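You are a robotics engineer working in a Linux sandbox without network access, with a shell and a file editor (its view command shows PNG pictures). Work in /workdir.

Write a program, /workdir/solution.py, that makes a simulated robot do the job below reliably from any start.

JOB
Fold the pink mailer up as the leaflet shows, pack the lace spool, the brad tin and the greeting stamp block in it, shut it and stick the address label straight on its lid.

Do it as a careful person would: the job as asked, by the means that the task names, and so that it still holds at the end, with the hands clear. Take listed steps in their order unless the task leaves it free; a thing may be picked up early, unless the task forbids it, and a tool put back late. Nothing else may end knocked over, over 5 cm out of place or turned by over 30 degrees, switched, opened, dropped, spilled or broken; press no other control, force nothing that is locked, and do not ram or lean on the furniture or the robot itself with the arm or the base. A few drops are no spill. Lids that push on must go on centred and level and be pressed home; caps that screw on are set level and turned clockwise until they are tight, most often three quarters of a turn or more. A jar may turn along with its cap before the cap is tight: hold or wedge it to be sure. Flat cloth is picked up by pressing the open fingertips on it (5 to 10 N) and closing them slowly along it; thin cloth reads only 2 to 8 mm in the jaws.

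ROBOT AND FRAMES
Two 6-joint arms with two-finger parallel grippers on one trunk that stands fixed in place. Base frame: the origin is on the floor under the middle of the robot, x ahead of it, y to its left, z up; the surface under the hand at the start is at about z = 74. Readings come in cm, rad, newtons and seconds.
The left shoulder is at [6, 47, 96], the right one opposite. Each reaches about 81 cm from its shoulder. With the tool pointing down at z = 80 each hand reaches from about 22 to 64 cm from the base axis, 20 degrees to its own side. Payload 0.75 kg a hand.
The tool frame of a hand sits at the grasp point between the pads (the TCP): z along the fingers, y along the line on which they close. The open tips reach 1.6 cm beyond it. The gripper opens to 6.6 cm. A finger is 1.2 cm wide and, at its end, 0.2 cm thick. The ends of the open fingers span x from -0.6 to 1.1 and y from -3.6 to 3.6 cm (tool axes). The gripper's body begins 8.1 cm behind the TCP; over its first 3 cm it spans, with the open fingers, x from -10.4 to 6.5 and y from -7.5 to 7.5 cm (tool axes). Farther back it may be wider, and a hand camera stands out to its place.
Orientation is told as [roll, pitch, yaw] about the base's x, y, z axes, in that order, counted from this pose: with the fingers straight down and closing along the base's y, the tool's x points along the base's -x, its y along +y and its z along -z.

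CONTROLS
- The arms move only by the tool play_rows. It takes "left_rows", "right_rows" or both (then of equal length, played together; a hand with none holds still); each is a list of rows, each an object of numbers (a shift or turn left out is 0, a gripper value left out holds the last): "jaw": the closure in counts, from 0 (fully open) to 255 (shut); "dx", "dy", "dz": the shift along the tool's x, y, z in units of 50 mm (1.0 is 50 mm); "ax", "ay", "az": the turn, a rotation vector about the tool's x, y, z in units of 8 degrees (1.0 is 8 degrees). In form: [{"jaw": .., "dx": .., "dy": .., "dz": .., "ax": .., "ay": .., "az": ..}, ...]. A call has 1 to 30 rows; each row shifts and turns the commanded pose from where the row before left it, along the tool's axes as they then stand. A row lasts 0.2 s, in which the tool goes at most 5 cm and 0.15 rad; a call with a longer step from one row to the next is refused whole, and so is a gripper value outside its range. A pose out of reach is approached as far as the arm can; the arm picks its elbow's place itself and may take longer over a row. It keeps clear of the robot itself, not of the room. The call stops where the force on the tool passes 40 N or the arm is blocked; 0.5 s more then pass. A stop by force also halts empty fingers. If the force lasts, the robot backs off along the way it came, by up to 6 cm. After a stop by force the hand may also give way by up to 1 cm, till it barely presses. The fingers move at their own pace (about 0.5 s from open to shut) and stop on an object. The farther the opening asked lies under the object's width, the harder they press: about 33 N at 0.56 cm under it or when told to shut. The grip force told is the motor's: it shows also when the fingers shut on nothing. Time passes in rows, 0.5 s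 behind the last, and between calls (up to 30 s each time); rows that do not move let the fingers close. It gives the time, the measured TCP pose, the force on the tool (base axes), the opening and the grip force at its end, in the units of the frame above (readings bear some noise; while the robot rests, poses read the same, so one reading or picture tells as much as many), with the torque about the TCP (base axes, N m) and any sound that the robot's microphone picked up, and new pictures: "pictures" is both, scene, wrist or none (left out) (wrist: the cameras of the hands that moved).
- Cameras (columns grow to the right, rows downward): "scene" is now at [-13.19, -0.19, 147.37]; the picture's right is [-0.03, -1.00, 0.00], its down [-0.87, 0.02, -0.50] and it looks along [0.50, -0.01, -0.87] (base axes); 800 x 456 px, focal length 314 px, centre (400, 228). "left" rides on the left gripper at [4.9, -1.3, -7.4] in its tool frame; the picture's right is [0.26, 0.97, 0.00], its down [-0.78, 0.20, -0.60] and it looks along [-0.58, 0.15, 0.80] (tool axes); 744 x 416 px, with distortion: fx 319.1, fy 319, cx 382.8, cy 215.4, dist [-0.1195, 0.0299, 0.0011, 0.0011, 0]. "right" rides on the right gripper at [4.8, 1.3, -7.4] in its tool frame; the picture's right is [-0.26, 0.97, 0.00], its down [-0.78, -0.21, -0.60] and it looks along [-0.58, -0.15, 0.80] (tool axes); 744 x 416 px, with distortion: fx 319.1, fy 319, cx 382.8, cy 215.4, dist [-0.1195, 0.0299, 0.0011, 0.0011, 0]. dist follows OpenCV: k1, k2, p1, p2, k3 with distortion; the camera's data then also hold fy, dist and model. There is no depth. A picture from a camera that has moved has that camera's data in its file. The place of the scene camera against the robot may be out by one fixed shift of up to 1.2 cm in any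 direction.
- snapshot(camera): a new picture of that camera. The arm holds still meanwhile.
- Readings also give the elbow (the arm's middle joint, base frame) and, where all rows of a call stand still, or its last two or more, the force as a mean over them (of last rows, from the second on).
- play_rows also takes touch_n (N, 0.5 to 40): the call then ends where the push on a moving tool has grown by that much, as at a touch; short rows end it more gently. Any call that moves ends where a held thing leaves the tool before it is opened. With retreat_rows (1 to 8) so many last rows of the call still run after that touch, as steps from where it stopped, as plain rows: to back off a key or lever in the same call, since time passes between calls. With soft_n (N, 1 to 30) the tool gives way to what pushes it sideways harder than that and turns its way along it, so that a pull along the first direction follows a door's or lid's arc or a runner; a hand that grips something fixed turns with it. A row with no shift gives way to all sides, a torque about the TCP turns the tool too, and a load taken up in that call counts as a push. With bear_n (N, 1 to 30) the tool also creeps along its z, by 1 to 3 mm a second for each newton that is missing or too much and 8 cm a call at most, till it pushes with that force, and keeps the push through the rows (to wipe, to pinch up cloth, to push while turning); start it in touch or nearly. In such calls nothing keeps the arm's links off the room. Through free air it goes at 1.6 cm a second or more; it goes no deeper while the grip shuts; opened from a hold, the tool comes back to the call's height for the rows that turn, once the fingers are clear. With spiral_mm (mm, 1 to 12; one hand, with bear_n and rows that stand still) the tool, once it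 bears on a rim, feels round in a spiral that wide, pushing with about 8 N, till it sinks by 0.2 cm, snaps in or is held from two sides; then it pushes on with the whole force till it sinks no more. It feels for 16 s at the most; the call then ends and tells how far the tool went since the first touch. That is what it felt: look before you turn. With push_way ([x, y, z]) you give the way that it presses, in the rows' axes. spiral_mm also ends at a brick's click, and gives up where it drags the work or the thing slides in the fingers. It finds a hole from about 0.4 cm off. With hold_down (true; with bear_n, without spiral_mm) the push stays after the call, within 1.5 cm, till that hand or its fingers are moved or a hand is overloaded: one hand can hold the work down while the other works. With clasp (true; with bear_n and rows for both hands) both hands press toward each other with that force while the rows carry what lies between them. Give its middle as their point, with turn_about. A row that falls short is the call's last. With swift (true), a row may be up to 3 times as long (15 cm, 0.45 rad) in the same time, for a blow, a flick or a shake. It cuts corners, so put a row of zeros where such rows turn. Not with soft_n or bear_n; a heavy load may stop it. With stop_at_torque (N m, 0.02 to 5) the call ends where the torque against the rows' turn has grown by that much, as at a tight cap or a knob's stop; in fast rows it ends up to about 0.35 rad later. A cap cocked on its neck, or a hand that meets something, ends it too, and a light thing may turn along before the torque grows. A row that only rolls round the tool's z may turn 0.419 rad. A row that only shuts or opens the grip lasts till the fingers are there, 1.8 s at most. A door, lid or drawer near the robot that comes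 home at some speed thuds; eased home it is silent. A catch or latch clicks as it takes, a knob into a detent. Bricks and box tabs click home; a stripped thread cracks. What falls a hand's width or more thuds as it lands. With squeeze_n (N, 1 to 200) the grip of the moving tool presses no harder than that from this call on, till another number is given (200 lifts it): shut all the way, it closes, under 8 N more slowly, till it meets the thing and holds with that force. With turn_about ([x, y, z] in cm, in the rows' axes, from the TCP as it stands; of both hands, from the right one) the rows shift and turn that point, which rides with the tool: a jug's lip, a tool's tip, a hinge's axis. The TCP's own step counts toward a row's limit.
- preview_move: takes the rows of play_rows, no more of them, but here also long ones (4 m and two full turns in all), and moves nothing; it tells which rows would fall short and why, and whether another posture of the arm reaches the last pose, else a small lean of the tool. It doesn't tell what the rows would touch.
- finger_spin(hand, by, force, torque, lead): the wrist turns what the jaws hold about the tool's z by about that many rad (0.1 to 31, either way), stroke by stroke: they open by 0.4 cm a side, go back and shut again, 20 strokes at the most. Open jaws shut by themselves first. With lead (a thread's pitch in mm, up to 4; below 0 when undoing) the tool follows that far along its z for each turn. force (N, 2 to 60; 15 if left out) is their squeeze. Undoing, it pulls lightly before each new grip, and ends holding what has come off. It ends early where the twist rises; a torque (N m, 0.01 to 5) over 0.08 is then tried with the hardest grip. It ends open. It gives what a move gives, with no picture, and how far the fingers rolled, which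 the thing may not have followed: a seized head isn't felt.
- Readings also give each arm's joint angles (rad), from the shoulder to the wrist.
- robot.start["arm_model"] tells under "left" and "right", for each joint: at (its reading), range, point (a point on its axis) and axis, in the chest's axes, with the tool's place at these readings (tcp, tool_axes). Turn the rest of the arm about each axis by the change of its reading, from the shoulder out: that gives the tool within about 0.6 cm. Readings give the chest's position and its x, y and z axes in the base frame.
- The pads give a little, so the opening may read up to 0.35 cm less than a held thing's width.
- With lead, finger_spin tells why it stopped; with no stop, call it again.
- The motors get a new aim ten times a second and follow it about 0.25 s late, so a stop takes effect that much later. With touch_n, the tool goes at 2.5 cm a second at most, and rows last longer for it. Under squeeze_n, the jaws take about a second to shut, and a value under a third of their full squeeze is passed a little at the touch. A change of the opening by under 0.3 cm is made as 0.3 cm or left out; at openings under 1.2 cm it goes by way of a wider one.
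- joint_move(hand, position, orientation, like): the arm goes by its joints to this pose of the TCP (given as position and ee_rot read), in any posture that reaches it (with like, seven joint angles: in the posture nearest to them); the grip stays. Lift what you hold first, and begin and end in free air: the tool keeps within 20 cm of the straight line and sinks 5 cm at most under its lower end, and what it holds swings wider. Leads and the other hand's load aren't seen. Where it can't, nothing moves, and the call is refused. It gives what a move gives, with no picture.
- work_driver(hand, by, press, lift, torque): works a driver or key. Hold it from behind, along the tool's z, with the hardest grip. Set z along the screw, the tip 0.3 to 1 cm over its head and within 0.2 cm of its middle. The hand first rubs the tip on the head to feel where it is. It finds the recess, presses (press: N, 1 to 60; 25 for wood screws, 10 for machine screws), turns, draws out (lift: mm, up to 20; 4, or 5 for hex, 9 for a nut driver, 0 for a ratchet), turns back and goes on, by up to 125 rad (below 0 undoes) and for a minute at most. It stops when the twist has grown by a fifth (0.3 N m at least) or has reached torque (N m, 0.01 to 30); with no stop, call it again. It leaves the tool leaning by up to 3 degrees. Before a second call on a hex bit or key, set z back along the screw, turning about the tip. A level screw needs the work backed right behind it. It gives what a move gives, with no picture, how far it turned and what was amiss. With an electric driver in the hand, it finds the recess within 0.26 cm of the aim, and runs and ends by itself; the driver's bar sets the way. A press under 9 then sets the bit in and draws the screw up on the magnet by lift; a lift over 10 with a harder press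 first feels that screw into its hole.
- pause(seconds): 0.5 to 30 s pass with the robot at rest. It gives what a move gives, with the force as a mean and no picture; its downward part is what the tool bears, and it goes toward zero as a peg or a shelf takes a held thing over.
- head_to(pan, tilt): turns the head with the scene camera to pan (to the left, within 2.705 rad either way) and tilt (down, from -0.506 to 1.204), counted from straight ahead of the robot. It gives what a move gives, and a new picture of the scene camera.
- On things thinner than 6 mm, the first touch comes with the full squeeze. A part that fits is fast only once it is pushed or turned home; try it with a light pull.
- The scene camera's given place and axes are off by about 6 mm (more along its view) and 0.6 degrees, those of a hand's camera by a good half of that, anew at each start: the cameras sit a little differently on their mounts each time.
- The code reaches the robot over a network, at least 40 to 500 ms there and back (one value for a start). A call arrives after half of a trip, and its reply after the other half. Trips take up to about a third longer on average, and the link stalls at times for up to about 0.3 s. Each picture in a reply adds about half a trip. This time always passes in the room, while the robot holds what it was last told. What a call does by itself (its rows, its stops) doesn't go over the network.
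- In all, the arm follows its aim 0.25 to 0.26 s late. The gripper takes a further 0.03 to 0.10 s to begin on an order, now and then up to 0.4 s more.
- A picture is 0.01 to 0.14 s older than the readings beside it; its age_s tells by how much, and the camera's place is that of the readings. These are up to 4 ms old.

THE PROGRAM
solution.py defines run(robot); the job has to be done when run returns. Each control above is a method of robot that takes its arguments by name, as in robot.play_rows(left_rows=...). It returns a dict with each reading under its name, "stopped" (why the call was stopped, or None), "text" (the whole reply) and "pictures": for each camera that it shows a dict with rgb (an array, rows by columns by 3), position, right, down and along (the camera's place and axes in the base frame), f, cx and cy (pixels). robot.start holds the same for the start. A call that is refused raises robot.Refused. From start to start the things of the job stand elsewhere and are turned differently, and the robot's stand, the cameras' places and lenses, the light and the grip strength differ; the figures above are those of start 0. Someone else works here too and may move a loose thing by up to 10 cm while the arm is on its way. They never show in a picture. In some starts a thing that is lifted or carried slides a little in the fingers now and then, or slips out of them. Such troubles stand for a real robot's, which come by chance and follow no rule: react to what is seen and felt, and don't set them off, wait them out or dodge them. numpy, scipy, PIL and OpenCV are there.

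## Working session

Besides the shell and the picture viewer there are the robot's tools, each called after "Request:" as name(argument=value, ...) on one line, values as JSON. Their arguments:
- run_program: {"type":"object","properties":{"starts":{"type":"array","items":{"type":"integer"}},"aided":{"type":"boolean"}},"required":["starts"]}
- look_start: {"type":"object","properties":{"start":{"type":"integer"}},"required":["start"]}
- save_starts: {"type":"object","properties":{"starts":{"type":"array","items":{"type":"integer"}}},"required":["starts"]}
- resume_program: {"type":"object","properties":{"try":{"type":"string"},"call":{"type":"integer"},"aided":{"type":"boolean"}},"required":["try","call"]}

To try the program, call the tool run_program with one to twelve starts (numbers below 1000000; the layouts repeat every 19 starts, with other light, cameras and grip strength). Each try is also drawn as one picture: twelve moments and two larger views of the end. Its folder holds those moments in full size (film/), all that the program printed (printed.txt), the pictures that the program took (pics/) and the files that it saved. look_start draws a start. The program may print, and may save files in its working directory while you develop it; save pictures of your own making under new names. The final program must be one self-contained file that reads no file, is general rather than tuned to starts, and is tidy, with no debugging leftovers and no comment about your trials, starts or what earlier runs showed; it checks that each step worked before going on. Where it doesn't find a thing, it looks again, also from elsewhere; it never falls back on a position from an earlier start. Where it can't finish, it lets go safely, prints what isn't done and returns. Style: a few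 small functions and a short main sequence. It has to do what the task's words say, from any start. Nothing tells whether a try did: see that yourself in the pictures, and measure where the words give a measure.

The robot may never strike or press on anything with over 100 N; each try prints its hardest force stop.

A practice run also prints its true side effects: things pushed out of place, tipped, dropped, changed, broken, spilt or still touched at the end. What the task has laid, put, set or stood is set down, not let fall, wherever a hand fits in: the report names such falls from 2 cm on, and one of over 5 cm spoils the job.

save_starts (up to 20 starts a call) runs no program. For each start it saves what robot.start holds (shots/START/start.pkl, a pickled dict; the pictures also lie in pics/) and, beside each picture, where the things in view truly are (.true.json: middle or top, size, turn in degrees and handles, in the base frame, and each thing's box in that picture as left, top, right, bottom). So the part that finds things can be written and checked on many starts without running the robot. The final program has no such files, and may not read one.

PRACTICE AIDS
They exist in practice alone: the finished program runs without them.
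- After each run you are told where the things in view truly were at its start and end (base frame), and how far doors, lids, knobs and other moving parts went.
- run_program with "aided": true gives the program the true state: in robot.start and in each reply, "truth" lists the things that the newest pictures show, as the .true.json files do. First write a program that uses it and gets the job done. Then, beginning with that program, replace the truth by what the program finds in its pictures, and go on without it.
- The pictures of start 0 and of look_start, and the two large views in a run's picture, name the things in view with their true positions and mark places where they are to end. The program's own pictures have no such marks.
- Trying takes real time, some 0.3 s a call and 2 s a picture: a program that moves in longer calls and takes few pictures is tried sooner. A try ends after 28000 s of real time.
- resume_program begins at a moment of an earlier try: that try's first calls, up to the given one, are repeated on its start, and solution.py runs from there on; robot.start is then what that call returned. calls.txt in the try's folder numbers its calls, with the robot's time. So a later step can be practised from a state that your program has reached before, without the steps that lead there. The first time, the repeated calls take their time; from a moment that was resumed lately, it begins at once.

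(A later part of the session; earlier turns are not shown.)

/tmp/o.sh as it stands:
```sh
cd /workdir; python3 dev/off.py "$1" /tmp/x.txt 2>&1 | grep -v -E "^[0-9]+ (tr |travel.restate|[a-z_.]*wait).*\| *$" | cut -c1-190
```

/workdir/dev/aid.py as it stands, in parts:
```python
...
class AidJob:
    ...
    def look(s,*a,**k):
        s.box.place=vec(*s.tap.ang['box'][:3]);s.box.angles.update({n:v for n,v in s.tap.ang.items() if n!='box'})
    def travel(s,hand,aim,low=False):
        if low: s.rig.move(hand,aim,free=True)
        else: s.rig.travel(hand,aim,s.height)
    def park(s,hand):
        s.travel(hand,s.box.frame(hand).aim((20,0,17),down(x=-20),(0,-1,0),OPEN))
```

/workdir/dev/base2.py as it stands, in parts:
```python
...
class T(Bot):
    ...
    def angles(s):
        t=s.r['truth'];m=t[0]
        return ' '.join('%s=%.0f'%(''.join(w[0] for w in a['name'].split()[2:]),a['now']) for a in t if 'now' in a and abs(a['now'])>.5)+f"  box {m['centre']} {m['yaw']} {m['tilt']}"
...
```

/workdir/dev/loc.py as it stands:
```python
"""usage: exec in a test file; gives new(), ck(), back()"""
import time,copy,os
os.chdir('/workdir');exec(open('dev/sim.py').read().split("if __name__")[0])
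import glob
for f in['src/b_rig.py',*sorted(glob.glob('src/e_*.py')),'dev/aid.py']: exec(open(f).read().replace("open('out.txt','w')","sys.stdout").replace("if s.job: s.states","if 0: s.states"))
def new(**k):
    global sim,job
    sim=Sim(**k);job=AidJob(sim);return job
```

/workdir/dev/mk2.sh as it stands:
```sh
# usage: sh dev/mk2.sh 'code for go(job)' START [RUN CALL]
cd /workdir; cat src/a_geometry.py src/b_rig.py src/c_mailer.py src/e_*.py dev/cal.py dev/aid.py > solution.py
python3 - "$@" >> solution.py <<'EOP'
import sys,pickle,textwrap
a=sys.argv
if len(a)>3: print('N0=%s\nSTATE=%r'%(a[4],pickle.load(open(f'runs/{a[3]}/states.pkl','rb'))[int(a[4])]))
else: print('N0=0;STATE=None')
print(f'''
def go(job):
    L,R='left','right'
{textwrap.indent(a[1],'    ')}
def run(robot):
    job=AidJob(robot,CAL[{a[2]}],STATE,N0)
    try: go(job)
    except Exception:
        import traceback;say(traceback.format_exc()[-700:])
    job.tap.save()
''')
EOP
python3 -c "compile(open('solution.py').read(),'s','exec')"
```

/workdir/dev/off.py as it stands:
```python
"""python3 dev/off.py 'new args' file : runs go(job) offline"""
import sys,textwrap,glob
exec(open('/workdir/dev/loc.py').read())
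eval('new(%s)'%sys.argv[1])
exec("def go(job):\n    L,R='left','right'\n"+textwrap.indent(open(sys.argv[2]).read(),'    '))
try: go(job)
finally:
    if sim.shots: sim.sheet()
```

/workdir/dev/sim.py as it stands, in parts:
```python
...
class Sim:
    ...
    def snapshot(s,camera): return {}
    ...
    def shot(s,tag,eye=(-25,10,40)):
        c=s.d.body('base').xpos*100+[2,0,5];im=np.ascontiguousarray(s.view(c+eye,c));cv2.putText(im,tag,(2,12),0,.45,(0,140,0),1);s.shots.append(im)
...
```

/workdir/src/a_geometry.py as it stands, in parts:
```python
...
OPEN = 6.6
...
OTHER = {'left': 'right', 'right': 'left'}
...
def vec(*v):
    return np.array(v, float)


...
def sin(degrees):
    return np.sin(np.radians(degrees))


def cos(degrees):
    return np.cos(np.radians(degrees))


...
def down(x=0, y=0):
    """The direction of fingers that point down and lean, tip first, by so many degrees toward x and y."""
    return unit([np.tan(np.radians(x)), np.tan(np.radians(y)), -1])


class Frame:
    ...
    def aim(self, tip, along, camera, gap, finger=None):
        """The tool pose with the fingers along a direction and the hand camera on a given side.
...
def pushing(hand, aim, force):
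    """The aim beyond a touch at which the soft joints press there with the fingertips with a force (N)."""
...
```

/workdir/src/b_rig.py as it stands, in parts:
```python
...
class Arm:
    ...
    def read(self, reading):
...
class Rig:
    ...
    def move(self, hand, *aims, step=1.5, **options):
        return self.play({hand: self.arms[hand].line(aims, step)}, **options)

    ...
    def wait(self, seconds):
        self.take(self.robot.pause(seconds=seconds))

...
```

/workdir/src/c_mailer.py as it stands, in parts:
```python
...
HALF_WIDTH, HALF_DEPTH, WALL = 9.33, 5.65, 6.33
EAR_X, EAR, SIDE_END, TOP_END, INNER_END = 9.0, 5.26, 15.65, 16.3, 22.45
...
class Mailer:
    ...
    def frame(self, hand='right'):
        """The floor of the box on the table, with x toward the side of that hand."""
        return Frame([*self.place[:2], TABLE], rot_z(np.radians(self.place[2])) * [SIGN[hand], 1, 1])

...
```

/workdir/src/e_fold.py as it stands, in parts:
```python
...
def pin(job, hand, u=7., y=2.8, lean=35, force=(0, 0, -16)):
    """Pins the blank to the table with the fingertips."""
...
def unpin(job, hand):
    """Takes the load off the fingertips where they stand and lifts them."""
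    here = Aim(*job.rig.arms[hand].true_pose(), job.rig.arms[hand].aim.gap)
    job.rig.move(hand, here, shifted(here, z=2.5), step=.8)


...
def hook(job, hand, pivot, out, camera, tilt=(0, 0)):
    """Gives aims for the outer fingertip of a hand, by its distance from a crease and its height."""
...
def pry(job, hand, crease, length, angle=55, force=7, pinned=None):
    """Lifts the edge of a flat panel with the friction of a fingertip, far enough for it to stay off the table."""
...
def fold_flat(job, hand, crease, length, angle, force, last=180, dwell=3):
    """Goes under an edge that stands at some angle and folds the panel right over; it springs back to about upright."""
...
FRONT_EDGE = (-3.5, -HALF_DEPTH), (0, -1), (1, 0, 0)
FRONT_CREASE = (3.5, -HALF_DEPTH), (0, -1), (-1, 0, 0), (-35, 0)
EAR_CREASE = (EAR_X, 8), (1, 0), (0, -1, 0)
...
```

```bash
cd /workdir; cat src/a_geometry.py src/b_rig.py src/c_mailer.py
```

```text
"""Folds a mailer box from its flat blank, packs three things in it, shuts it and labels it."""
from collections import namedtuple

import cv2
import numpy as np
from scipy.ndimage import map_coordinates
from scipy.optimize import least_squares
from scipy.spatial.transform import Rotation

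TABLE = 74.0
OPEN = 6.6
HANDS = ('left', 'right')
OTHER = {'left': 'right', 'right': 'left'}
SIGN = {'left': -1, 'right': 1}

Aim = namedtuple('Aim', 'p R gap')


class Failed(Exception):
    """A step could not be done."""


# ---------------------------------------------------------------- geometry

def vec(*v):
    return np.array(v, float)


def unit(v):
    return np.asarray(v, float) / np.linalg.norm(v)


def sin(degrees):
    return np.sin(np.radians(degrees))


def cos(degrees):
    return np.cos(np.radians(degrees))


def turn(rotvec):
    return Rotation.from_rotvec(rotvec).as_matrix()


def rotvec(R):
    return Rotation.from_matrix(R).as_rotvec()


def rot_y(a):
    c, s = np.cos(a), np.sin(a)
    return np.array([[c, 0, s], [0, 1, 0], [-s, 0, c]])


def rot_z(a):
    c, s = np.cos(a), np.sin(a)
    return np.array([[c, -s, 0], [s, c, 0], [0, 0, 1]])


def wrap(a, period=2 * np.pi):
    return (a + period / 2) % period - period / 2


def down(x=0, y=0):
    """The direction of fingers that point down and lean, tip first, by so many degrees toward x and y."""
    return unit([np.tan(np.radians(x)), np.tan(np.radians(y)), -1])


class Frame:
    """An origin and three axes, possibly mirrored, in which places for a hand are told."""

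    def __init__(self, origin, axes):
        self.origin, self.axes = np.asarray(origin, float), axes

    def point(self, p):
        return self.origin + np.asarray(p, float) @ self.axes.T

    def local(self, p):
        return (np.asarray(p, float) - self.origin) @ self.axes

    def aim(self, tip, along, camera, gap, finger=None):
        """The tool pose with the fingers along a direction and the hand camera on a given side.

        The tip of the finger on the side `finger`, else the point between both tips, comes to `tip`."""
        z = unit(self.axes @ along)
        y = unit(np.cross(z, self.axes @ camera))
        R = np.column_stack([np.cross(y, z), y, z])
        which = 0 if finger is None else np.sign(y @ self.axes @ finger)
        return Aim(self.point(tip) - R @ vec(.25, which * gap / 2, 1.6), R, gap)


BASE = Frame([0, 0, 0], np.eye(3))


def shifted(aim, x=0, y=0, z=0):
    return aim._replace(p=aim.p + vec(x, y, z))


# ---------------------------------------------------------------- the arms

JOINT_LOW = vec(-3.054, -1.815, .2, -3.054, -1.83, -3.054)
JOINT_HIGH = vec(3.054, 1.22, 3.1, 3.054, 2.199, 3.054)
STIFFNESS = vec(80, 280, 270, 60, 120, 10)
UPPER_ARM, FOREARM, HAND_LENGTH = vec(5.95, 0, 30), 30.0, 19.97


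def shoulder(hand):
    return vec(6, -47 * SIGN[hand], 96)


def easy_aim(hand, tip, lean, gap=0):
    """Fingertips at a place, with the hand in the plane of the arm and leaning back toward the shoulder."""
    away = unit((tip - shoulder(hand)) * [1, 1, 0])
    return BASE.aim(tip, sin(lean) * away - vec(0, 0, cos(lean)), -away, gap)


def swung(hand, aim, toward, distance):
    """The aim moved by the waist alone, the softest joint, to the side on which a direction lies."""
    reach = aim.p - shoulder(hand)
    spin = rot_z(np.sign(np.cross(reach, toward)[2]) * distance / np.hypot(*reach[:2]))
    return Aim(shoulder(hand) + spin @ reach, spin @ aim.R, aim.gap)


def arm_chain(hand, q):
    """Elbow, wrist, tool point, tool axes and the six joint axes."""
    m = SIGN[hand]
    R1 = rot_z(m * q[0])
    R2 = R1 @ rot_y(q[1])
    R3 = R2 @ rot_y(q[2])
    R4 = R3 @ rot_z(m * q[3])
    R5 = R4 @ rot_y(q[4])
    R6 = R5 @ rot_z(m * q[5])
    elbow = shoulder(hand) + R2 @ UPPER_ARM
    wrist = elbow + R3[:, 2] * FOREARM
    axes = [m * R1[:, 2], R1[:, 1], R1[:, 1], m * R3[:, 2], R4[:, 1], m * R5[:, 2]]
    return elbow, wrist, wrist + R6[:, 2] * HAND_LENGTH, R6, np.array(axes)


def forward(hand, q):
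    return arm_chain(hand, q)[2:4]


def inverse(hand, p, R):
    """Joint angles for a tool pose, or None where it is out of reach."""
    m, upper = SIGN[hand], np.linalg.norm(UPPER_ARM)
    w = p - HAND_LENGTH * R[:, 2] - shoulder(hand)
    bend = (w @ w - upper ** 2 - FOREARM ** 2) / (2 * upper * FOREARM)
    if abs(bend) > 1:
        return None
    bend, crank = np.arccos(bend), np.arctan2(UPPER_ARM[0], UPPER_ARM[2])
    waist = np.arctan2(w[1], w[0])
    lift = np.arctan2(np.hypot(w[0], w[1]), w[2]) - crank
    lift -= np.arctan2(FOREARM * np.sin(bend), upper + FOREARM * np.cos(bend))
    M = (rot_z(waist) @ rot_y(lift + bend + crank)).T @ R
    q = vec(m * waist, lift, bend + crank, m * np.arctan2(M[1, 2], M[0, 2]),
            np.arccos(np.clip(M[2, 2], -1, 1)), m * np.arctan2(M[2, 1], -M[2, 0]))
    return q if (q > JOINT_LOW).all() and (q < JOINT_HIGH).all() else None


def pushing(hand, aim, force):
    """The aim beyond a touch at which the soft joints press there with the fingertips with a force (N)."""
    q = inverse(hand, aim.p, aim.R)
    if q is None:
        return aim
    elbow, wrist, p, R, axes = arm_chain(hand, q)
    levers = p + 1.6 * R[:, 2] - np.array([shoulder(hand), shoulder(hand), elbow, wrist, wrist, wrist])
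    return Aim(*forward(hand, q + (np.cross(levers / 100, force) * axes).sum(1) / STIFFNESS), aim.gap)


def gravity_load(hand, q):
    """Rough torque (N m) that the arm's weight puts on each joint."""
    elbow, wrist, _, R, axes = arm_chain(hand, q)
    pivots = np.array([shoulder(hand), shoulder(hand), elbow, wrist, wrist, wrist])
    load = np.zeros(6)
    for centre, mass, last in (((pivots[0] + elbow) / 2, .8, 2), ((elbow + wrist) / 2, .7, 3),
                               (wrist + 8 * R[:, 2], .9, 6)):
        arm = (centre - pivots[:last]) / 100
        load[:last] += 9.81 * mass * (arm[:, 0] * axes[:last, 1] - arm[:, 1] * axes[:last, 0])
    return load


# ---------------------------------------------------------------- moving

FRICTION = np.radians([.14, .9, .46, .13, .24, .16])
SAG = np.radians([0, -.165, -.06, -.5, -.6, 0])
FINGERS_DOWN = np.diag([-1., 1, -1])


class Arm:
    """One arm: its calibration, where it is meant to be, and the pose that its motors were told."""

    def __init__(self, hand, reading):
        self.hand = hand
        self.offset, self.flex, self.shift = np.zeros(6), np.zeros(6), np.zeros(3)
        self.way, self.bias = np.zeros(6), np.zeros(6)
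        self.read(reading)
        self.aim = Aim(*self.true_pose(), OPEN)
        self.stop()

    def read(self, reading):
        R = Rotation.from_euler('xyz', reading[self.hand + '_ee_rot']).as_matrix() @ FINGERS_DOWN
        self.pose = np.array(reading[self.hand + '_position']), R
        self.q = inverse(self.hand, *self.pose)
        if self.q is None:
            self.q = np.delete(reading[self.hand + '_joint angles'], 2)
        self.force = np.array(reading[self.hand + '_ft_force'])
        self.gap = reading[self.hand + '_gripper_width']

    def stop(self):
        """After a stop the motors hold about the pose that was reached."""
        self.told, self.q_aim, self.exact = self.pose, self.q.copy(), False
        self.aim = Aim(*self.true_pose(), self.aim.gap)

    def true_pose(self):
        p, R = forward(self.hand, self.q + self.offset + self.flex * gravity_load(self.hand, self.q))
        return p + self.shift, R

    def joints(self, aim):
        """The joint readings at which the tool truly is at aim, or None."""
        q = inverse(self.hand, aim.p - self.shift, aim.R)
        return None if q is None else q - self.offset - self.flex * gravity_load(self.hand, q)

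    def row(self, aim, slack):
        """The row that takes the tool on to aim, with the joints' sag and (unless slack) friction allowed for."""
        q = self.joints(aim)
        if not slack:
            self.way = np.clip(self.way + (q - self.q_aim) / np.radians(.1), -1, 1)
        p, R = forward(self.hand, q + self.way * FRICTION + SAG * gravity_load(self.hand, q) + self.bias)
        shift, spin = self.told[1].T @ (p - self.told[0]), rotvec(self.told[1].T @ R)
        spin *= min(1, .148 / max(np.linalg.norm(spin), 1e-9))
        shift *= min(1, 4.9 / max(np.linalg.norm(shift), 1e-9))
        self.told = self.told[0] + self.told[1] @ shift, self.told[1] @ turn(spin)
        self.q_aim, self.aim = q, aim
        values = [*shift / 5, *np.degrees(spin) / 8, round(255 * (1 - aim.gap / OPEN))]
        return dict(zip(('dx', 'dy', 'dz', 'ax', 'ay', 'az', 'jaw'), map(float, values)))

    def line(self, aims, step, start=None):
        """Straight pieces through the aims, at most step cm a row."""
        path = [start or self.aim]
        for b in aims:
            a = path[-1]
            spin = rotvec(a.R.T @ b.R)
            n = int(np.ceil(max(np.linalg.norm(b.p - a.p) / step, np.linalg.norm(spin) / min(.12, .08 * step), .1)))
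            path += [Aim(a.p + (b.p - a.p) * t, a.R @ turn(spin * t), b.gap) for t in np.arange(1, n + 1) / n]
        return path[1:]

    def arc(self, start, aim):
        """The way to an aim on which the joints turn evenly; for long moves in free air."""
        a, b = inverse(self.hand, *start[:2]), inverse(self.hand, *aim[:2])
        if a is None or b is None:
            raise Failed(f'a place is out of the {self.hand} arm\'s reach')
        for n in range(1, 200):
            poses = [forward(self.hand, a + (b - a) * t) for t in np.linspace(0, 1, n + 1)]
            if all(np.linalg.norm(u[0] - v[0]) < 3.5 and np.linalg.norm(rotvec(u[1].T @ v[1])) < .125
                   for u, v in zip(poses, poses[1:])):
                return [Aim(p, R, aim.gap) for p, R in poses[1:]]


class Rig:
    """Both arms, moved in true coordinates."""

    def __init__(self, robot):
        self.robot = robot
        self.arms = {hand: Arm(hand, robot.start) for hand in HANDS}
        self.reply = robot.start

    def take(self, reply):
        self.reply = reply
        for arm in self.arms.values():
            arm.read(reply)

    def play(self, paths, free=False, slack=False, **options):
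        """Plays paths (hand: aims, one a row). Tells whether they ran to their end."""
        n = max(map(len, paths.values()))
        if any(self.arms[hand].joints(aim) is None for hand in paths for aim in paths[hand]):
            raise Failed('a place is out of reach')
        before = {hand: self.arms[hand].q for hand in paths}
        for first in range(0, n, 30):
            rows = {hand + '_rows': [self.arms[hand].row(path[min(i, len(path) - 1)], slack)
                                     for i in range(first, min(n, first + 30))] for hand, path in paths.items()}
            self.take(self.robot.play_rows(**rows, **options))
            if self.reply['stopped'] or 'out of reach' in self.reply['text']:
                for hand in HANDS if self.reply['stopped'] else paths:
                    self.arms[hand].stop()
                return False
        for hand in paths if free else ():
            arm = self.arms[hand]
            arm.bias += .3 * np.clip(arm.q_aim - arm.q, -.015, .015) * (abs(arm.q - before[hand]) > .015) * arm.exact
        return True

    def move(self, hand, *aims, step=1.5, **options):
        return self.play({hand: self.arms[hand].line(aims, step)}, **options)

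    def both(self, aims, step=1.5, **options):
        """Moves both hands in step through their lists of aims."""
        paths = {hand: self.arms[hand].line(aims[hand], step) for hand in HANDS}
        n = max(map(len, paths.values()))
        return self.play({hand: [path[i * len(path) // n] for i in range(n)] for hand, path in paths.items()}, **options)

    def grip(self, hand, gap, **options):
        return self.play({hand: [self.arms[hand].aim._replace(gap=gap)] * 2}, **options)

    def wait(self, seconds):
        self.take(self.robot.pause(seconds=seconds))

    def restate(self, hand):
        """Tells the motors their pose outright, since rows only count on from the last one."""
        arm = self.arms[hand]
        angles = Rotation.from_matrix(arm.told[1] @ FINGERS_DOWN).as_euler('xyz')
        self.take(self.robot.joint_move(hand=hand, position=arm.told[0].tolist(), orientation=angles.tolist(),
                                        like=np.insert(arm.q, 2, 0).tolist()))
        arm.exact = True

    def travel(self, hand, aim, height):
        """Goes up till the fingers are height cm over the table, across, and down to aim."""
        arm = self.arms[hand]
        up, over = (shifted(a, z=max(0, TABLE + height + 1.6 - a.p[2])) for a in (arm.aim, aim))
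        if not arm.exact:
            self.move(hand, up, step=3)
            self.restate(hand)
        path = arm.line([up], 3) + arm.arc(up, over) + [over] + arm.line([aim], 2, start=over)
        if not self.play({hand: path}, free=True):
            raise Failed(f'the {hand} arm was stopped on its way')


# ---------------------------------------------------------------- the mailer

CARD = .3
HALF_WIDTH, HALF_DEPTH, WALL = 9.33, 5.65, 6.33
EAR_X, EAR, SIDE_END, TOP_END, INNER_END = 9.0, 5.26, 15.65, 16.3, 22.45
LID_Y, TUCK_Y, WING_X = 11.94, 22.94, 8.22

Panel = namedtuple('Panel', 'parent pivot axis outline')


def blank_panels():
    """The blank lying flat, x to the right and y toward the lid. Angles count toward the shut box."""
    def mirrored(half):
        return half + [(-x, y) for x, y in reversed(half)]

    def both_ends(half):
        return half + [(x, -y) for x, y in reversed(half)]

    panels = {
        'base': Panel(None, (0, 0), (1, 0), mirrored([(HALF_WIDTH, -HALF_DEPTH), (HALF_WIDTH, HALF_DEPTH)])),
        'front wall': Panel('base', (0, -HALF_DEPTH), (-1, 0), mirrored([(EAR_X, -11.98), (EAR_X, -HALF_DEPTH)])),
        'back wall': Panel('base', (0, HALF_DEPTH), (1, 0), mirrored([(EAR_X, HALF_DEPTH), (EAR_X, LID_Y)])),
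        'lid': Panel('back wall', (0, LID_Y), (1, 0), mirrored([(WING_X, LID_Y), (WING_X, TUCK_Y)])),
        'tuck flap': Panel('lid', (0, TUCK_Y), (1, 0),
                           mirrored([(7.75, TUCK_Y), (7.75, 26.6), (7.2, 28), (5.75, 28.57)]))}
    ear = [(EAR_X, 5.9), (EAR_X + EAR, 5.9), (EAR_X + EAR, 10.17), (11.63, 11.66), (EAR_X, 11.66)]
    wing = [(WING_X, 12.2), (10.58, 13.04), (12.51, 15.09), (13.6, 16.9), (13.6, 20.37), (WING_X, 22.25)]
    for hand, s in SIGN.items():
        for name, parent, x, outline in (
                ('front ear', 'front wall', EAR_X, [(x, -y) for x, y in reversed(ear)]),
                ('back ear', 'back wall', EAR_X, ear),
                ('outer wall', 'base', HALF_WIDTH, both_ends([(HALF_WIDTH, -5.65), (SIDE_END, -5.65)])),
                ('wall top', hand + ' outer wall', SIDE_END, both_ends([(SIDE_END, -5.4), (TOP_END, -5.4)])),
                ('inner wall', hand + ' wall top', TOP_END, both_ends([(TOP_END, -5.4), (INNER_END, -5.11)])),
                ('lid wing', 'lid', WING_X, wing)):
            panels[f'{hand} {name}'] = Panel(parent, (s * x, 0), (0, -s), [(s * u, y) for u, y in outline][::s])
    return panels


PANELS = blank_panels()


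class Mailer:
    """Where the mailer lies and how far each crease is folded (degrees)."""

    def __init__(self, x, y, yaw):
        self.place = vec(x, y, yaw)
        self.angles = {name: 0. for name in PANELS if name != 'base'}

    def frame(self, hand='right'):
        """The floor of the box on the table, with x toward the side of that hand."""
        return Frame([*self.place[:2], TABLE], rot_z(np.radians(self.place[2])) * [SIGN[hand], 1, 1])

    def panel(self, name, hand='right', angles=None):
        """The frame that carries a panel's flat coordinates (z = 0 in the middle of the card) to where it is."""
        angles = {**self.angles, **(angles or {})}
        origin, axes = np.zeros(3), np.eye(3)
        while name != 'base':
            pivot = vec(*PANELS[name].pivot, 0)
            fold = turn(vec(*PANELS[name].axis, 0) * np.radians(angles[name]))
            origin, axes, name = pivot + fold @ (origin - pivot), fold @ axes, PANELS[name].parent
        floor = self.frame()
        return Frame(floor.point(origin + [0, 0, CARD / 2]), floor.axes @ axes * [SIGN[hand], 1, 1])
```

```bash
cd /workdir; cat src/e_fold.py
```

```text
# ---------------------------------------------------------------- folding

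def slide(job, goal):
    """Slides the flat blank over the table to goal (x, y, yaw) under the fingertips of both hands."""
    def at(hand, place, z):
        return easy_aim(hand, Mailer(*place).frame(hand).point((11, 9, z)), 20)
    start = job.box.place
    for hand in HANDS:
        job.travel(hand, at(hand, start, 2.5))
    job.rig.both({hand: [at(hand, start, -.9)] for hand in HANDS}, step=.7)
    job.rig.both({hand: [at(hand, start + (goal - start) * t, -.9) for t in np.linspace(.2, 1, 5)] for hand in HANDS})
    for _ in range(3):
        lag = {hand: (at(hand, goal, 0).p - arm.true_pose()[0])[:2] for hand, arm in job.rig.arms.items()}
        if max(np.hypot(*v) for v in lag.values()) < .6:
            break
        job.rig.both({hand: [shifted(arm.aim, *lag[hand])] for hand, arm in job.rig.arms.items()}, step=.7)
    job.rig.both({hand: [at(hand, goal, -.9), at(hand, goal, 2.5)] for hand in HANDS})


def pin(job, hand, u=7., y=2.8, lean=35, force=(0, 0, -16)):
    """Pins the blank to the table with the fingertips."""
    side = job.box.frame(hand)
    over, touch = (side.aim((u, y, z), down(x=-lean), (-1, 0, 0), 0) for z in (2.5, .4))
    job.travel(hand, over)
    job.rig.move(hand, touch, pushing(hand, touch, side.axes @ force), step=.7)
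    return touch


def unpin(job, hand):
    """Takes the load off the fingertips where they stand and lifts them."""
    here = Aim(*job.rig.arms[hand].true_pose(), job.rig.arms[hand].aim.gap)
    job.rig.move(hand, here, shifted(here, z=2.5), step=.8)


def let_go(job, hand, gap=None, rise=3.):
    """Opens the fingers, if asked, and draws them back along their length."""
    if gap is not None:
        job.rig.grip(hand, gap, squeeze_n=200)
    aim = job.rig.arms[hand].aim
    job.rig.move(hand, aim._replace(p=aim.p - rise * aim.R[:, 2]))


def hook(job, hand, pivot, out, camera, tilt=(0, 0)):
    """Gives aims for the outer fingertip of a hand, by its distance from a crease and its height."""
    side, out = job.box.frame(hand), vec(*out, 0)

    def at(distance, z, lean=5, gap=OPEN):
        return side.aim(vec(*pivot, z) + distance * out, down(*(tilt - lean * out[:2])), camera, gap, finger=out)
    return at, side.axes @ -out


def pry(job, hand, crease, length, angle=55, force=7, pinned=None):
    """Lifts the edge of a flat panel with the friction of a fingertip, far enough for it to stay off the table."""
    at, inward = hook(job, hand, *crease)
    arm = job.rig.arms[hand]

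    def astray(aim):
        p, R = arm.true_pose()
        tip = vec(.25, -np.sign(aim.R[:, 1] @ inward) * OPEN / 2, 1.6)
        return p + R @ tip - aim.p - aim.R @ tip
    job.travel(hand, at(length + 1, 2))
    job.rig.move(hand, at(length + 1, -.5), step=.7)
    table = astray(at(length + 1, 0))[2]
    job.rig.move(hand, at(length + 1, table - .2), pushing(hand, at(length - .4, table - .2), 6 * inward), step=.4)
    edge = astray(at(length, 0))
    arc = [pushing(hand, shifted(at(length * cos(a), length * sin(a)), *edge),
                   force * vec(*inward[:2] * cos(a), -sin(a)) + .3 * force * vec(*inward[:2] * sin(a), cos(a)) * min(1, a / 15))
           for a in range(0, angle + 1, 3)]
    if pinned:
        job.rig.both({hand: arc[:1], OTHER[hand]: [pushing(OTHER[hand], pinned, vec(0, 0, -20) - .5 * force * inward)]}, step=.5)
    job.rig.move(hand, *arc, step=.6)
    paths = {hand: [at(length + 1.5, length * sin(angle))]}
    if pinned:
        job.rig.both({**paths, OTHER[hand]: [pushing(OTHER[hand], pinned, vec(0, 0, -16))]})
    else:
        job.rig.move(hand, *paths[hand])


def fold_flat(job, hand, crease, length, angle, force, last=180, dwell=3):
    """Goes under an edge that stands at some angle and folds the panel right over; it springs back to about upright."""
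    at, inward = hook(job, hand, *crease)
    radius = .72 * length

    def behind(a):
        if a < 90:
            return at(length * cos(a), max(.7, length * sin(a) + radius - length))
        return at(radius * cos(a), .4 + (radius - .4) * sin(a), a / 5 - 13)

    def against(a):
        return pushing(hand, behind(a), force * vec(*inward[:2] * sin(a), cos(a)))
    job.travel(hand, shifted(behind(angle), *-1.5 * inward))
    job.rig.move(hand, behind(angle), *map(against, np.linspace(angle + 10, last - 20, 10)), step=.8)
    job.rig.move(hand, against(last - 10), against(last), step=.15)
    job.rig.wait(dwell)
    job.rig.move(hand, *map(behind, range(last - 15, 89, -15)), at(1.5, radius), at(2.5, length + 2))


def crimp_front_ear(job, hand, dwell=3):
    """Sweeps a front ear round its upright crease with one finger and pinches it flat onto the front wall."""
    side = job.box.frame(hand)

    def at(angle, z=2.6, radius=3.6):
        tip = (EAR_X + radius * cos(angle), radius * sin(angle) - HALF_DEPTH, z)
        return side.aim(tip, down(), (1, 0, 0), np.clip(2 + angle / 15, 1, OPEN), finger=(0, 1, 0))
    job.travel(hand, at(job.box.angles[hand + ' front ear'] - 50))
    sweep = [pushing(hand, at(a), side.axes @ vec(-3 * sin(a), 3 * cos(a), 0)) for a in range(-45, 136, 15)]
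    job.rig.move(hand, *sweep, step=.8)
    job.rig.move(hand, *(side.aim((EAR_X - 3.3, -5.3, 2.6), down(), (1, 0, 0), gap) for gap in (6, 4, 2, 0)), squeeze_n=15)
    job.rig.wait(dwell)
    job.rig.grip(hand, OPEN, squeeze_n=200)
    job.rig.move(hand, at(135), at(110), at(80), at(80, z=8))


def ear_grip(job, hand, wall, lean, gap):
    """The aim for the fingers on a back ear when the back wall stands at an angle."""
    side = job.box.frame(hand)
    tip = job.box.panel(hand + ' back ear', hand, {'back wall': wall, hand + ' back ear': 95}).point((EAR_X + 3, 8.6, 0))
    return side.aim(side.local(tip), down(y=lean), (0, 1, 0), gap), side.axes @ vec(0, -sin(wall + 45), cos(wall + 45))


def start_back_wall(job, hand):
    """Takes the back wall by its ear and swings it up half way, with the base pinned by the other hand."""
    job.travel(hand, ear_grip(job, hand, 0, -10, 3.5)[0])
    job.rig.grip(hand, 0, squeeze_n=12)
    path = [ear_grip(job, hand, a, a / 5.5 - 10, 0) for a in range(0, 56, 5)]
    job.rig.move(hand, *(pushing(hand, aim, 7 * onward) for aim, onward in path), step=.5)
    job.rig.grip(hand, 0, squeeze_n=200)
    job.rig.move(hand, pushing(hand, path[-1][0], 4 * path[-1][1] + vec(0, 0, -12)), step=.5)


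def hold_back_wall(job, hand):
    """Brings the back wall upright and keeps it there, with its ear pressed on the floor of the box."""
    path = [ear_grip(job, hand, a, a - 55, 0)[0] for a in range(55, 91, 5)]
    job.rig.move(hand, *(pushing(hand, aim, vec(0, 0, -15)) for aim in path), step=.5)


def roll_side(job, hand, angle):
    """Pushes a side wall up, rolls its inner half over the ears and pinches that in till the tabs are in their slots."""
    side = job.box.frame(hand)

    def at(u, z, lean, gap, finger, force=0):
        aim = side.aim((u, SIDE_Y, z), down(x=-lean), (0, 1, 0), gap, finger=(finger, 0, 0))
        return pushing(hand, aim, side.axes @ vec(-force, 0, 0))

    def under(a, back=0):
        lean = np.interp(a, (40, 90), (22, 55))
        flank = max(a, 109 - lean)
        return at(HALF_WIDTH + SIDE * cos(a) - 2.5 * cos(flank) + .4 + back, SIDE * sin(a) - 2.5 * sin(flank), lean, 0, -1)
    job.travel(hand, under(angle, back=1.5))
    job.rig.move(hand, *map(under, np.linspace(angle, 90, 8)), *(at(9.3, 10.3, 55, gap, -1, 3) for gap in (2, 4, OPEN)))
    job.rig.move(hand, at(9.5, 4.3, 55, OPEN, 1, 7), step=.6)
    for z, lean, gap in ((4.2, 45, 6.3), (3.9, 34, 5.7), (3.5, 25, 5), (3.1, 17, 4.3), (2.8, 10, 3.5), (2.6, 5, 2.6), (2.5, 2, 1.7)):
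        job.rig.move(hand, at(9.5, z, lean, gap, 1, 8), step=.5)
    job.rig.move(hand, at(9, 2.5, 0, 0, 0, 3), step=.5)


SIDE, SIDE_Y = INNER_END - HALF_WIDTH, -1.2
FRONT_EDGE = (-3.5, -HALF_DEPTH), (0, -1), (1, 0, 0)
FRONT_CREASE = (3.5, -HALF_DEPTH), (0, -1), (-1, 0, 0), (-35, 0)
EAR_CREASE = (EAR_X, 8), (1, 0), (0, -1, 0)
SIDE_CREASE = (HALF_WIDTH, SIDE_Y), (1, 0), (0, 1, 0)
```

View /workdir/start0/pics/000_scene.png

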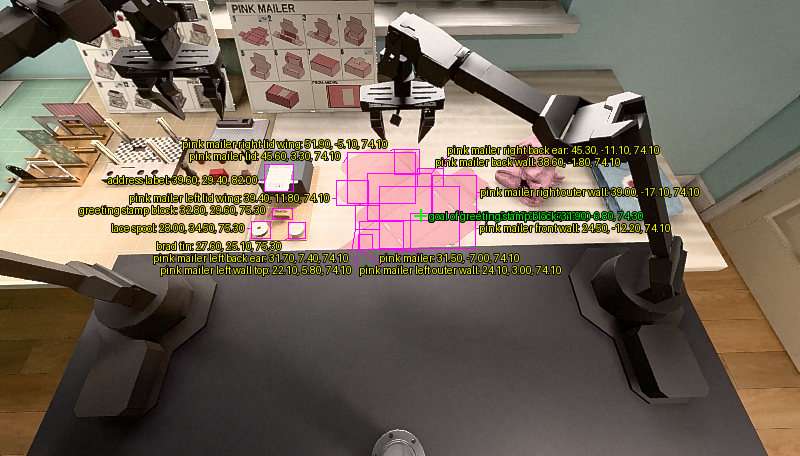

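```bash
cd /workdir; python3 - <<'E'
s=open('src/e_fold.py').read()
a=s.index('def crimp_front_ear');b=s.index('def ear_grip')
s=s[:a]+'''def sweep_front_ear(job, hand, last=135, dwell=3):
    """Sweeps a front ear round its upright crease, far enough for it to spring back to nearly square."""
    side = job.box.frame(hand)

    def at(angle, z=3.8, radius=3.7):
        return side.aim((EAR_X - .8 + radius * cos(angle), radius * sin(angle) - HALF_DEPTH, z), down(x=-20), (0, -1, 0), 0)

    def against(angle):
        return pushing(hand, at(angle), side.axes @ vec(-3.5 * sin(angle), 3.5 * cos(angle), 0))
    first = job.box.angles[hand + ' front ear'] - 50
    job.travel(hand, at(first))
    job.rig.move(hand, *map(against, np.linspace(first + 25, last, 14)), step=.8)
    job.rig.wait(dwell)
    job.rig.move(hand, *map(at, np.linspace(last - 20, 50, 4)), at(50, z=8))


'''+s[b:]
s=s.replace("def hook(job, hand, pivot, out, camera, tilt=(0, 0)):","def hook(job, hand, pivot, out, camera, tilt=(0, 0), gap=OPEN):").replace("def at(distance, z, lean=5, gap=OPEN):","def at(distance, z, lean=5):")
s=s.replace("EAR_CREASE = (EAR_X, 8), (1, 0), (0, -1, 0)","EAR_EDGE = (EAR_X, 8), (1, 0), (0, -1, 0)\nEAR_CREASE = *EAR_EDGE, (-28, 0), 0")
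open('src/e_fold.py','w').write(s)
E
cat > /tmp/x.txt <<'E'
job.park(R);t=pin(job,L,u=5,y=2);job.look()
pry(job,R,FRONT_EDGE,WALL,48,15,t);job.look()
job.park(R);unpin(job,L);pin(job,L,u=2,y=2.2,force=(0,-3,-17));job.look()
fold_flat(job,R,FRONT_CREASE,WALL,job.box.angles['front wall'],6,152,20);job.look()
for h in (R,L):
    o=OTHER[h]
    job.park(R);unpin(job,L) if h==R else (unpin(job,L),job.park(L))
    pin(job,o,u=2.5,y=-3.1);job.look()
    sweep_front_ear(job,h);job.look()
    job.park(h);unpin(job,o);pin(job,o,u=2.5,y=8);job.look()
    pry(job,h,EAR_EDGE,EAR);job.look()
    fold_flat(job,h,EAR_CREASE,EAR,job.box.angles[h+' back ear'],3);job.look()
job.tap.snapshot(camera='scene')
E
sh /tmp/o.sh "err=.1,place=(37,-5,-88)" | tail -n 60
```

```text
1 tr r [22.9 -5 26.4] e[0.1 0 0] F[0 0 0] w6.6 |  box[37 -5 -88 0] 
7 go.pin l [5 2.1 0.6] e[-1.1 1 2.6] F[0 0 18] w-0.3 |  
9 go.pry r [-3.6 -9.9 0.3] e[-0.1 -0.2 0.6] F[5 -3 27] w6.6 |   right rail~deck 0.4
10 go.pry r [-3.3 -8.6 0.3] e[-0.5 -2.1 0] F[6 -11 7] w6.7 |   right rail~deck 0.4
11 pry.both l [5.1 2 0.6] e[-0.5 3.8 3.5] F[0 8 31] w-0.3 r [-3.3 -8.6 0.4] e[-1.8 -4.5 -0.6] F[0 -16 2] w6.7 |  
12 go.pry r [-3.2 -6.8 4.9] e[-2.2 -4 0.4] F[0 -13 8] w6.7 | fw=46 
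13 pry.both l [5.1 2 0.6] e[-1.1 1 2.6] F[0 -1 15] w-0.3 r [-3.5 -10.2 4.9] e[0 0 -0.1] F[0 0 0] w6.6 | fw=18 
15 go.unpin l [4.9 2.2 3.3] e[-0.1 0.1 0.2] F[0 0 0] w-0.3 |  
17 go.pin l [1.9 2.4 0.6] e[-0.9 2.3 3.1] F[0 2 19] w-0.3 |  
18 tr r [3.5 -10.1 1.1] e[0 -0.2 0.1] F[0 0 0] w6.6 |   right rail~deck 1.0
19 go.fold_flat r [3.4 0.5 4.4] e[-0.9 -0.9 0.4] F[5 -9 10] w6.6 | fw=134 lfe=-5 rfe=-5 
20 go.fold_flat r [3.4 1 3.5] e[-0.8 -0.8 0.6] F[9 -12 15] w6.6 | fw=152 lfe=-15 rfe=-15 box[36.8 -5.1 -87.8 0] 
21 fold_flat.wait | fw=156 lfe=-20 rfe=-19 box[37 -5.7 -86.1 0] 
22 go.fold_flat r [3.5 -4.9 8.5] e[0 0 -0.1] F[0 0 0] w6.6 | fw=93 lfe=-9 rfe=-9 
24 go.unpin l [2.3 2.5 3.4] e[-0.3 0.3 0.3] F[0 0 0] w-0.3 |  
26 go.pin l [2.3 -3.2 0.6] e[-1.5 0.7 2.6] F[0 0 17] w-0.3 | fw=90 
28 go.sweep_front_ear r [5.2 -3.5 3.7] e[0.3 0.3 -0.1] F[1 2 1] w-0.3 | fw=67 rfe=180 box[38.7 -4.3 -74.3 0] 
30 go.sweep_front_ear r [10.3 -2.4 8.3] e[-0.3 0.4 0.3] F[0 0 0] w-0.3 | fw=91 rfe=102 
32 go.unpin l [2.4 -3 2.8] e[0.1 0.3 -0.3] F[0 0 0] w-0.3 |  
34 go.pin l [2.5 8.4 0.6] e[-1.4 1.2 2.9] F[0 0 18] w-0.3 |  
36 go.pry r [11.7 8 0.3] e[-0.3 0 0.6] F[2 -6 22] w6.6 |  
37 go.pry r [11 8.2 0.5] e[2.8 1 0.1] F[9 -3 3] w6.6 |  
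38 go.pry r [8.6 8.1 4.9] e[1.9 1.1 0.6] F[5 0 6] w6.6 | rbe=57 
39 go.pry r [12.8 8.2 4.9] e[0.3 0.2 0.3] F[0 0 0] w6.6 | rbe=24 
41 go.fold_flat r [5.4 7.5 1.2] e[0.2 -0.1 0.1] F[1 0 1] w-0.3 | rbe=168 
42 go.fold_flat r [5.2 7.6 0.5] e[-0.2 -0.1 0.5] F[3 -6 9] w-0.2 | rbe=180  right rail~table 0.6
43 fold_flat.wait |   right rail~table 0.5
44 go.fold_flat r [11.3 7.9 7.3] e[-0.2 -0.1 0.1] F[0 0 0] w-0.3 | rbe=102  right rail~table 1.4
46 go.unpin l [2.4 8.4 3] e[0 0.1 0] F[0 0 0] w-0.3 |  
49 go.pin r [1.8 -2.6 1.4] e[-1.4 1.5 2.8] F[-2 0 28] w-0.3 |  
50 tr l [10 -8.8 3.8] e[0 0 0] F[0 0 0] w-0.3 | rfe=107 
51 go.sweep_front_ear l [5.3 -3.9 3.9] e[0.2 0.2 -0.1] F[0 0 0] w-0.3 | rfe=110 box[42.1 -7 -90.8 0] 
53 go.sweep_front_ear l [10.8 -2.8 7.8] e[0.2 0 -0.2] F[0 0 0] w-0.3 |  
55 go.unpin r [1.1 -4.1 3.5] e[0.1 -0.1 0.1] F[0 0 0] w-0.3 | rfe=104 
57 go.pin r [1.6 7.4 0.6] e[-1.8 0.6 2.6] F[-2 -1 18] w-0.3 | rfe=102 box[41.6 -8.1 -91 0.1] 
Traceback (most recent call last):
  File "/workdir/dev/off.py", line 6, in <module>
    try: go(job)
         ~~^^^^^
  File "<string>", line 13, in go
  File "<string>", line 63, in pry
  File "<string>", line 62, in travel
  File "<string>", line 142, in travel
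  File "<string>", line 72, in arc
Failed: a place is out of the left arm's reach
```

```bash
cd /workdir; cat > /tmp/x1.txt <<'E'
h=R;o=L
pin(job,o,u=2.5,y=-3.1);job.look()
side = job.box.frame(h)
def at(angle, z=3.8, radius=3.7):
    return side.aim((EAR_X - .8 + radius * cos(angle), radius * sin(angle) - HALF_DEPTH, z), down(x=-20), (0, -1, 0), 0)
def against(angle):
    return pushing(h, at(angle), side.axes @ vec(-3.5 * sin(angle), 3.5 * cos(angle), 0))
job.travel(h, at(-60))
for a in range(-35,136,15):
    job.rig.move(h,against(a),step=.8)
    if a%30==10: sim.shot(str(a),eye=(12,-5,30))
E
python3 dev/off.py "err=.1,place=(37,-5,-88),angles={'front wall':93,'right front ear':-9,'left front ear':-9}" /tmp/x1.txt | cut -c1-170
```

```text
1 tr l [33.2 -3 26.4] e[0.1 0.1 0] F[0 0 0] w6.6 | fw=93 lfe=-9 rfe=-9 box[37 -5 -88 0] 
2 travel.restate |  
3 tr l [2.5 -3.2 2.3] e[0 -0.1 -0.2] F[0 0 0] w-0.3 | fw=91 
4 go.pin l [2.4 -3.1 0.6] e[-1.4 0.8 2.5] F[0 0 17] w-0.3 |  
5 tr r [22.8 -5 26.4] e[0 0 0] F[0 0 0] w6.6 |  
6 travel.restate |  
7 tr r [10.1 -8.9 3.8] e[0 0 0] F[0 0 0] w-0.3 |  
8 go r [11.7 -7.5 3.7] e[0.1 -0.3 -0.1] F[0 0 0] w-0.3 |  
9 go r [11.8 -6.8 3.7] e[-0.2 -0.6 -0.2] F[0 -3 2] w-0.3 | rfe=0 
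10 go r [11.9 -5.8 3.8] e[-0.2 -0.5 -0.2] F[-1 -3 0] w-0.3 | rfe=7 box[37.2 -4.9 -86.6 0] 
11 go r [11.9 -5.2 3.8] e[-0.1 -0.8 -0.2] F[-1 -3 0] w-0.3 | rfe=13 box[37.3 -4.8 -85.8 0] 
12 go r [11.5 -4.1 3.8] e[-0.1 -0.6 -0.2] F[0 -3 2] w-0.3 | rfe=35 
13 go r [11.2 -3.6 3.8] e[0.3 -0.7 -0.3] F[5 -5 3] w-0.3 | rfe=43 
14 go r [10.9 -2.5 3.8] e[0.9 -0.1 -0.3] F[12 -7 9] w-0.3 | fw=92 box[37.8 -4.3 -82.2 0] 
15 go r [10.7 -1.6 3.8] e[1.7 0.6 -0.2] F[15 -5 8] w-0.3 |  box[38.2 -4 -79.6 0] 
16 go r [10.5 -0.8 3.8] e[2.5 1.3 -0.2] F[21 -6 12] w-0.3 |  box[38.5 -3.7 -77.5 0] 
17 go r [8.2 -1.2 4] e[1.3 1.2 0.1] F[8 2 2] w-0.3 | fw=84 rfe=130 
18 go r [6.6 -2.5 3.9] e[0.6 0.4 0.1] F[2 2 0] w-0.3 | fw=68 rfe=157 
19 go r [5.6 -2.9 3.9] e[0.4 0.7 0.1] F[1 2 0] w-0.3 | rfe=168 
```

View /workdir/v/a.png

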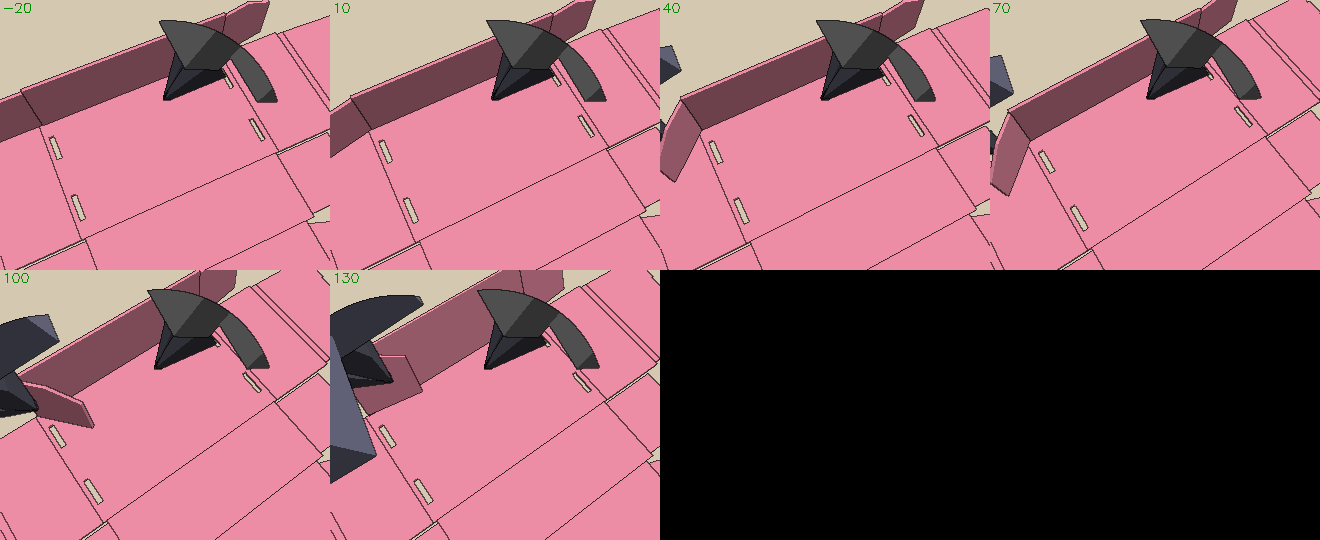

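```bash
cd /workdir; python3 - <<'E'
s=open('src/e_fold.py').read()
s=s.replace('''    over, touch = (side.aim((u, y, z), down(x=-lean), (-1, 0, 0), 0) for z in (2.5, .4))
    job.travel(hand, over)
''','''    over, touch = (side.aim(tip, down(x=-lean), (-1, 0, 0), 0) for tip in ((u, max(y, -2.5), 2.5), (u, y, .4)))
    job.travel(hand, over)
''')
s=s.replace("def sweep_front_ear(job, hand, last=135","def sweep_front_ear(job, hand, last=120")
s=s.replace("def fold_flat(job, hand, crease, length, angle, force, last=180, dwell=3):","def fold_flat(job, hand, crease, length, angle, force, last=170, dwell=3, roll=.2):")
s=s.replace("a / 5 - 13)","5 + roll * (a - 90))")
s=s.replace("EAR_CREASE = *EAR_EDGE, (-28, 0), 0","EAR_CREASE = *EAR_EDGE, (-25, 0), 0")
open('src/e_fold.py','w').write(s)
E
cat > /tmp/x.txt <<'E'
job.park(R);t=pin(job,L,u=5,y=2);job.look()
pry(job,R,FRONT_EDGE,WALL,48,15,t);job.look()
job.park(R);unpin(job,L);pin(job,L,u=2,y=2.2,force=(0,-3,-17));job.look()
fold_flat(job,R,FRONT_CREASE,WALL,job.box.angles['front wall'],6,152,20);job.look()
for h in (R,L):
    o=OTHER[h]
    job.park(R);unpin(job,L) if h==R else (unpin(job,L),job.park(L))
    pin(job,o,u=1,y=-4,lean=25,force=(0,0,-19));job.look()
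    sweep_front_ear(job,h);job.look()
    job.park(h);unpin(job,o);pin(job,o,u=1.5,y=8,lean=25);job.look()
    pry(job,h,EAR_EDGE,EAR);job.look()
    fold_flat(job,h,EAR_CREASE,EAR,job.box.angles[h+' back ear'],3,150,roll=-.1);job.look()
job.tap.snapshot(camera='scene')
E
sh /tmp/o.sh "err=.1,place=(37,-5,-88)" | tail -n 42; sh dev/mk2.sh "$(cat /tmp/x.txt)" 0 026_start0 16
```

```text
1 tr r [22.9 -5 26.4] e[0.1 0 0] F[0 0 0] w6.6 |  box[37 -5 -88 0] 
7 go.pin l [5 2.1 0.6] e[-1.1 1 2.6] F[0 0 18] w-0.3 |  
9 go.pry r [-3.6 -9.9 0.3] e[-0.1 -0.2 0.6] F[5 -3 27] w6.6 |   right rail~deck 0.4
10 go.pry r [-3.3 -8.6 0.3] e[-0.5 -2.1 0] F[6 -11 7] w6.7 |   right rail~deck 0.4
11 pry.both l [5.1 2 0.6] e[-0.5 3.8 3.5] F[0 8 31] w-0.3 r [-3.3 -8.6 0.4] e[-1.8 -4.5 -0.6] F[0 -16 2] w6.7 |  
12 go.pry r [-3.2 -6.8 4.9] e[-2.2 -4 0.4] F[0 -13 8] w6.7 | fw=46 
13 pry.both l [5.1 2 0.6] e[-1.1 1 2.6] F[0 -1 15] w-0.3 r [-3.5 -10.2 4.9] e[0 0 -0.1] F[0 0 0] w6.6 | fw=18 
15 go.unpin l [4.9 2.2 3.3] e[-0.1 0.1 0.2] F[0 0 0] w-0.3 |  
17 go.pin l [1.9 2.4 0.6] e[-0.9 2.3 3.1] F[0 2 19] w-0.3 |  
18 tr r [3.5 -10.1 1.1] e[0 -0.2 0.1] F[0 0 0] w6.6 |   right rail~deck 1.0
19 go.fold_flat r [3.4 0.5 4.4] e[-0.9 -0.9 0.4] F[5 -9 10] w6.6 | fw=134 lfe=-5 rfe=-5 
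20 go.fold_flat r [3.4 1 3.5] e[-0.8 -0.8 0.6] F[9 -12 15] w6.6 | fw=152 lfe=-15 rfe=-15 box[36.8 -5.1 -87.8 0] 
21 fold_flat.wait | fw=156 lfe=-20 rfe=-19 box[37 -5.7 -86.1 0] 
22 go.fold_flat r [3.5 -4.9 8.5] e[0 0 -0.1] F[0 0 0] w6.6 | fw=93 lfe=-9 rfe=-9 
24 go.unpin l [2.3 2.5 3.4] e[-0.3 0.3 0.3] F[0 0 0] w-0.3 |  
26 go.pin l [1 -3.7 0.5] e[-1.7 1.1 3.1] F[0 0 19] w-0.3 | fw=85 
28 go.sweep_front_ear r [5.9 -3.1 3.7] e[0.3 0 -0.1] F[2 1 0] w-0.3 | fw=82 rfe=144 
30 go.sweep_front_ear r [10.3 -2.4 8.3] e[-0.3 0.4 0.3] F[0 0 0] w-0.3 | fw=85 rfe=78 
32 go.unpin l [1 -3.5 2.8] e[0 0.3 -0.2] F[0 0 0] w-0.3 | fw=91 
34 go.pin l [1.6 8.3 0.5] e[-1.2 1.2 3.1] F[0 0 18] w-0.3 |  
36 go.pry r [11.7 7.9 0.3] e[-0.2 -0.1 0.5] F[4 -6 27] w6.6 |  
37 go.pry r [11 8.1 0.4] e[2.1 0.9 0] F[11 -4 5] w6.7 |  
38 go.pry r [8.8 8.1 4.7] e[1.5 1.1 0.4] F[6 -1 6] w6.6 | rbe=55 
39 go.pry r [12.6 8.2 4.9] e[0.2 0.2 0.3] F[0 0 0] w6.6 | rbe=23 
41 go.fold_flat r [6.4 7.5 2.8] e[0.4 0 -0.1] F[2 1 1] w-0.3 | rbe=138 
42 go.fold_flat r [5.6 7.5 1.5] e[0.2 -0.1 -0.3] F[0 0 2] w-0.3 | rbe=161 box[37 -5.8 -85.4 0.1] 
44 go.fold_flat r [11.3 7.8 7.3] e[-0.2 -0.2 0] F[0 0 0] w-0.3 | rbe=88 
46 go.unpin l [1.6 8.6 2.9] e[0 0.1 -0.1] F[0 0 0] w-0.3 |  
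49 go.pin r [0.8 -3.7 0.5] e[-1.3 1.3 2.1] F[0 1 17] w-0.3 | fw=84 
51 go.sweep_front_ear l [6 -2.8 3.9] e[0.3 0.6 -0.1] F[2 0 0] w-0.3 | lfe=141 
53 go.sweep_front_ear l [10.8 -2.8 7.8] e[0.2 0 -0.2] F[0 0 0] w-0.3 | lfe=76 
55 go.unpin r [0.7 -3.8 3.2] e[-0.1 -0.1 0.2] F[0 0 0] w-0.3 | fw=91 box[36.4 -5.9 -86.4 0] 
57 go.pin r [1.6 7.8 0.5] e[-0.8 0.9 2.4] F[0 0 19] w-0.3 |  
59 go.pry l [12 8 0.3] e[0 0 0.5] F[3 -2 20] w6.6 |  
60 go.pry l [10.9 7.9 0.3] e[1.7 1 -0.2] F[13 -5 7] w6.7 |  
61 go.pry l [8.4 7.9 5] e[0.7 1.3 0.7] F[6 0 7] w6.6 | lbe=60 
62 go.pry l [12.5 8 4.6] e[0 0 0] F[0 0 0] w6.6 | lbe=26 
63 tr l [15.7 8 0.3] e[0.5 0 -0.6] F[0 0 0] w-0.3 |   left rail~feeder 1.3
64 go.fold_flat l [6.4 8 3.2] e[0.1 0.5 0.4] F[1 1 0] w-0.3 | lbe=134 
65 go.fold_flat l [5.5 7.9 2] e[-0.1 0.3 0.3] F[0 1 1] w-0.3 | lbe=154 
67 go.fold_flat l [11.4 8.2 7.3] e[-0.1 0.2 0.1] F[0 0 0] w-0.3 | lbe=84 
```

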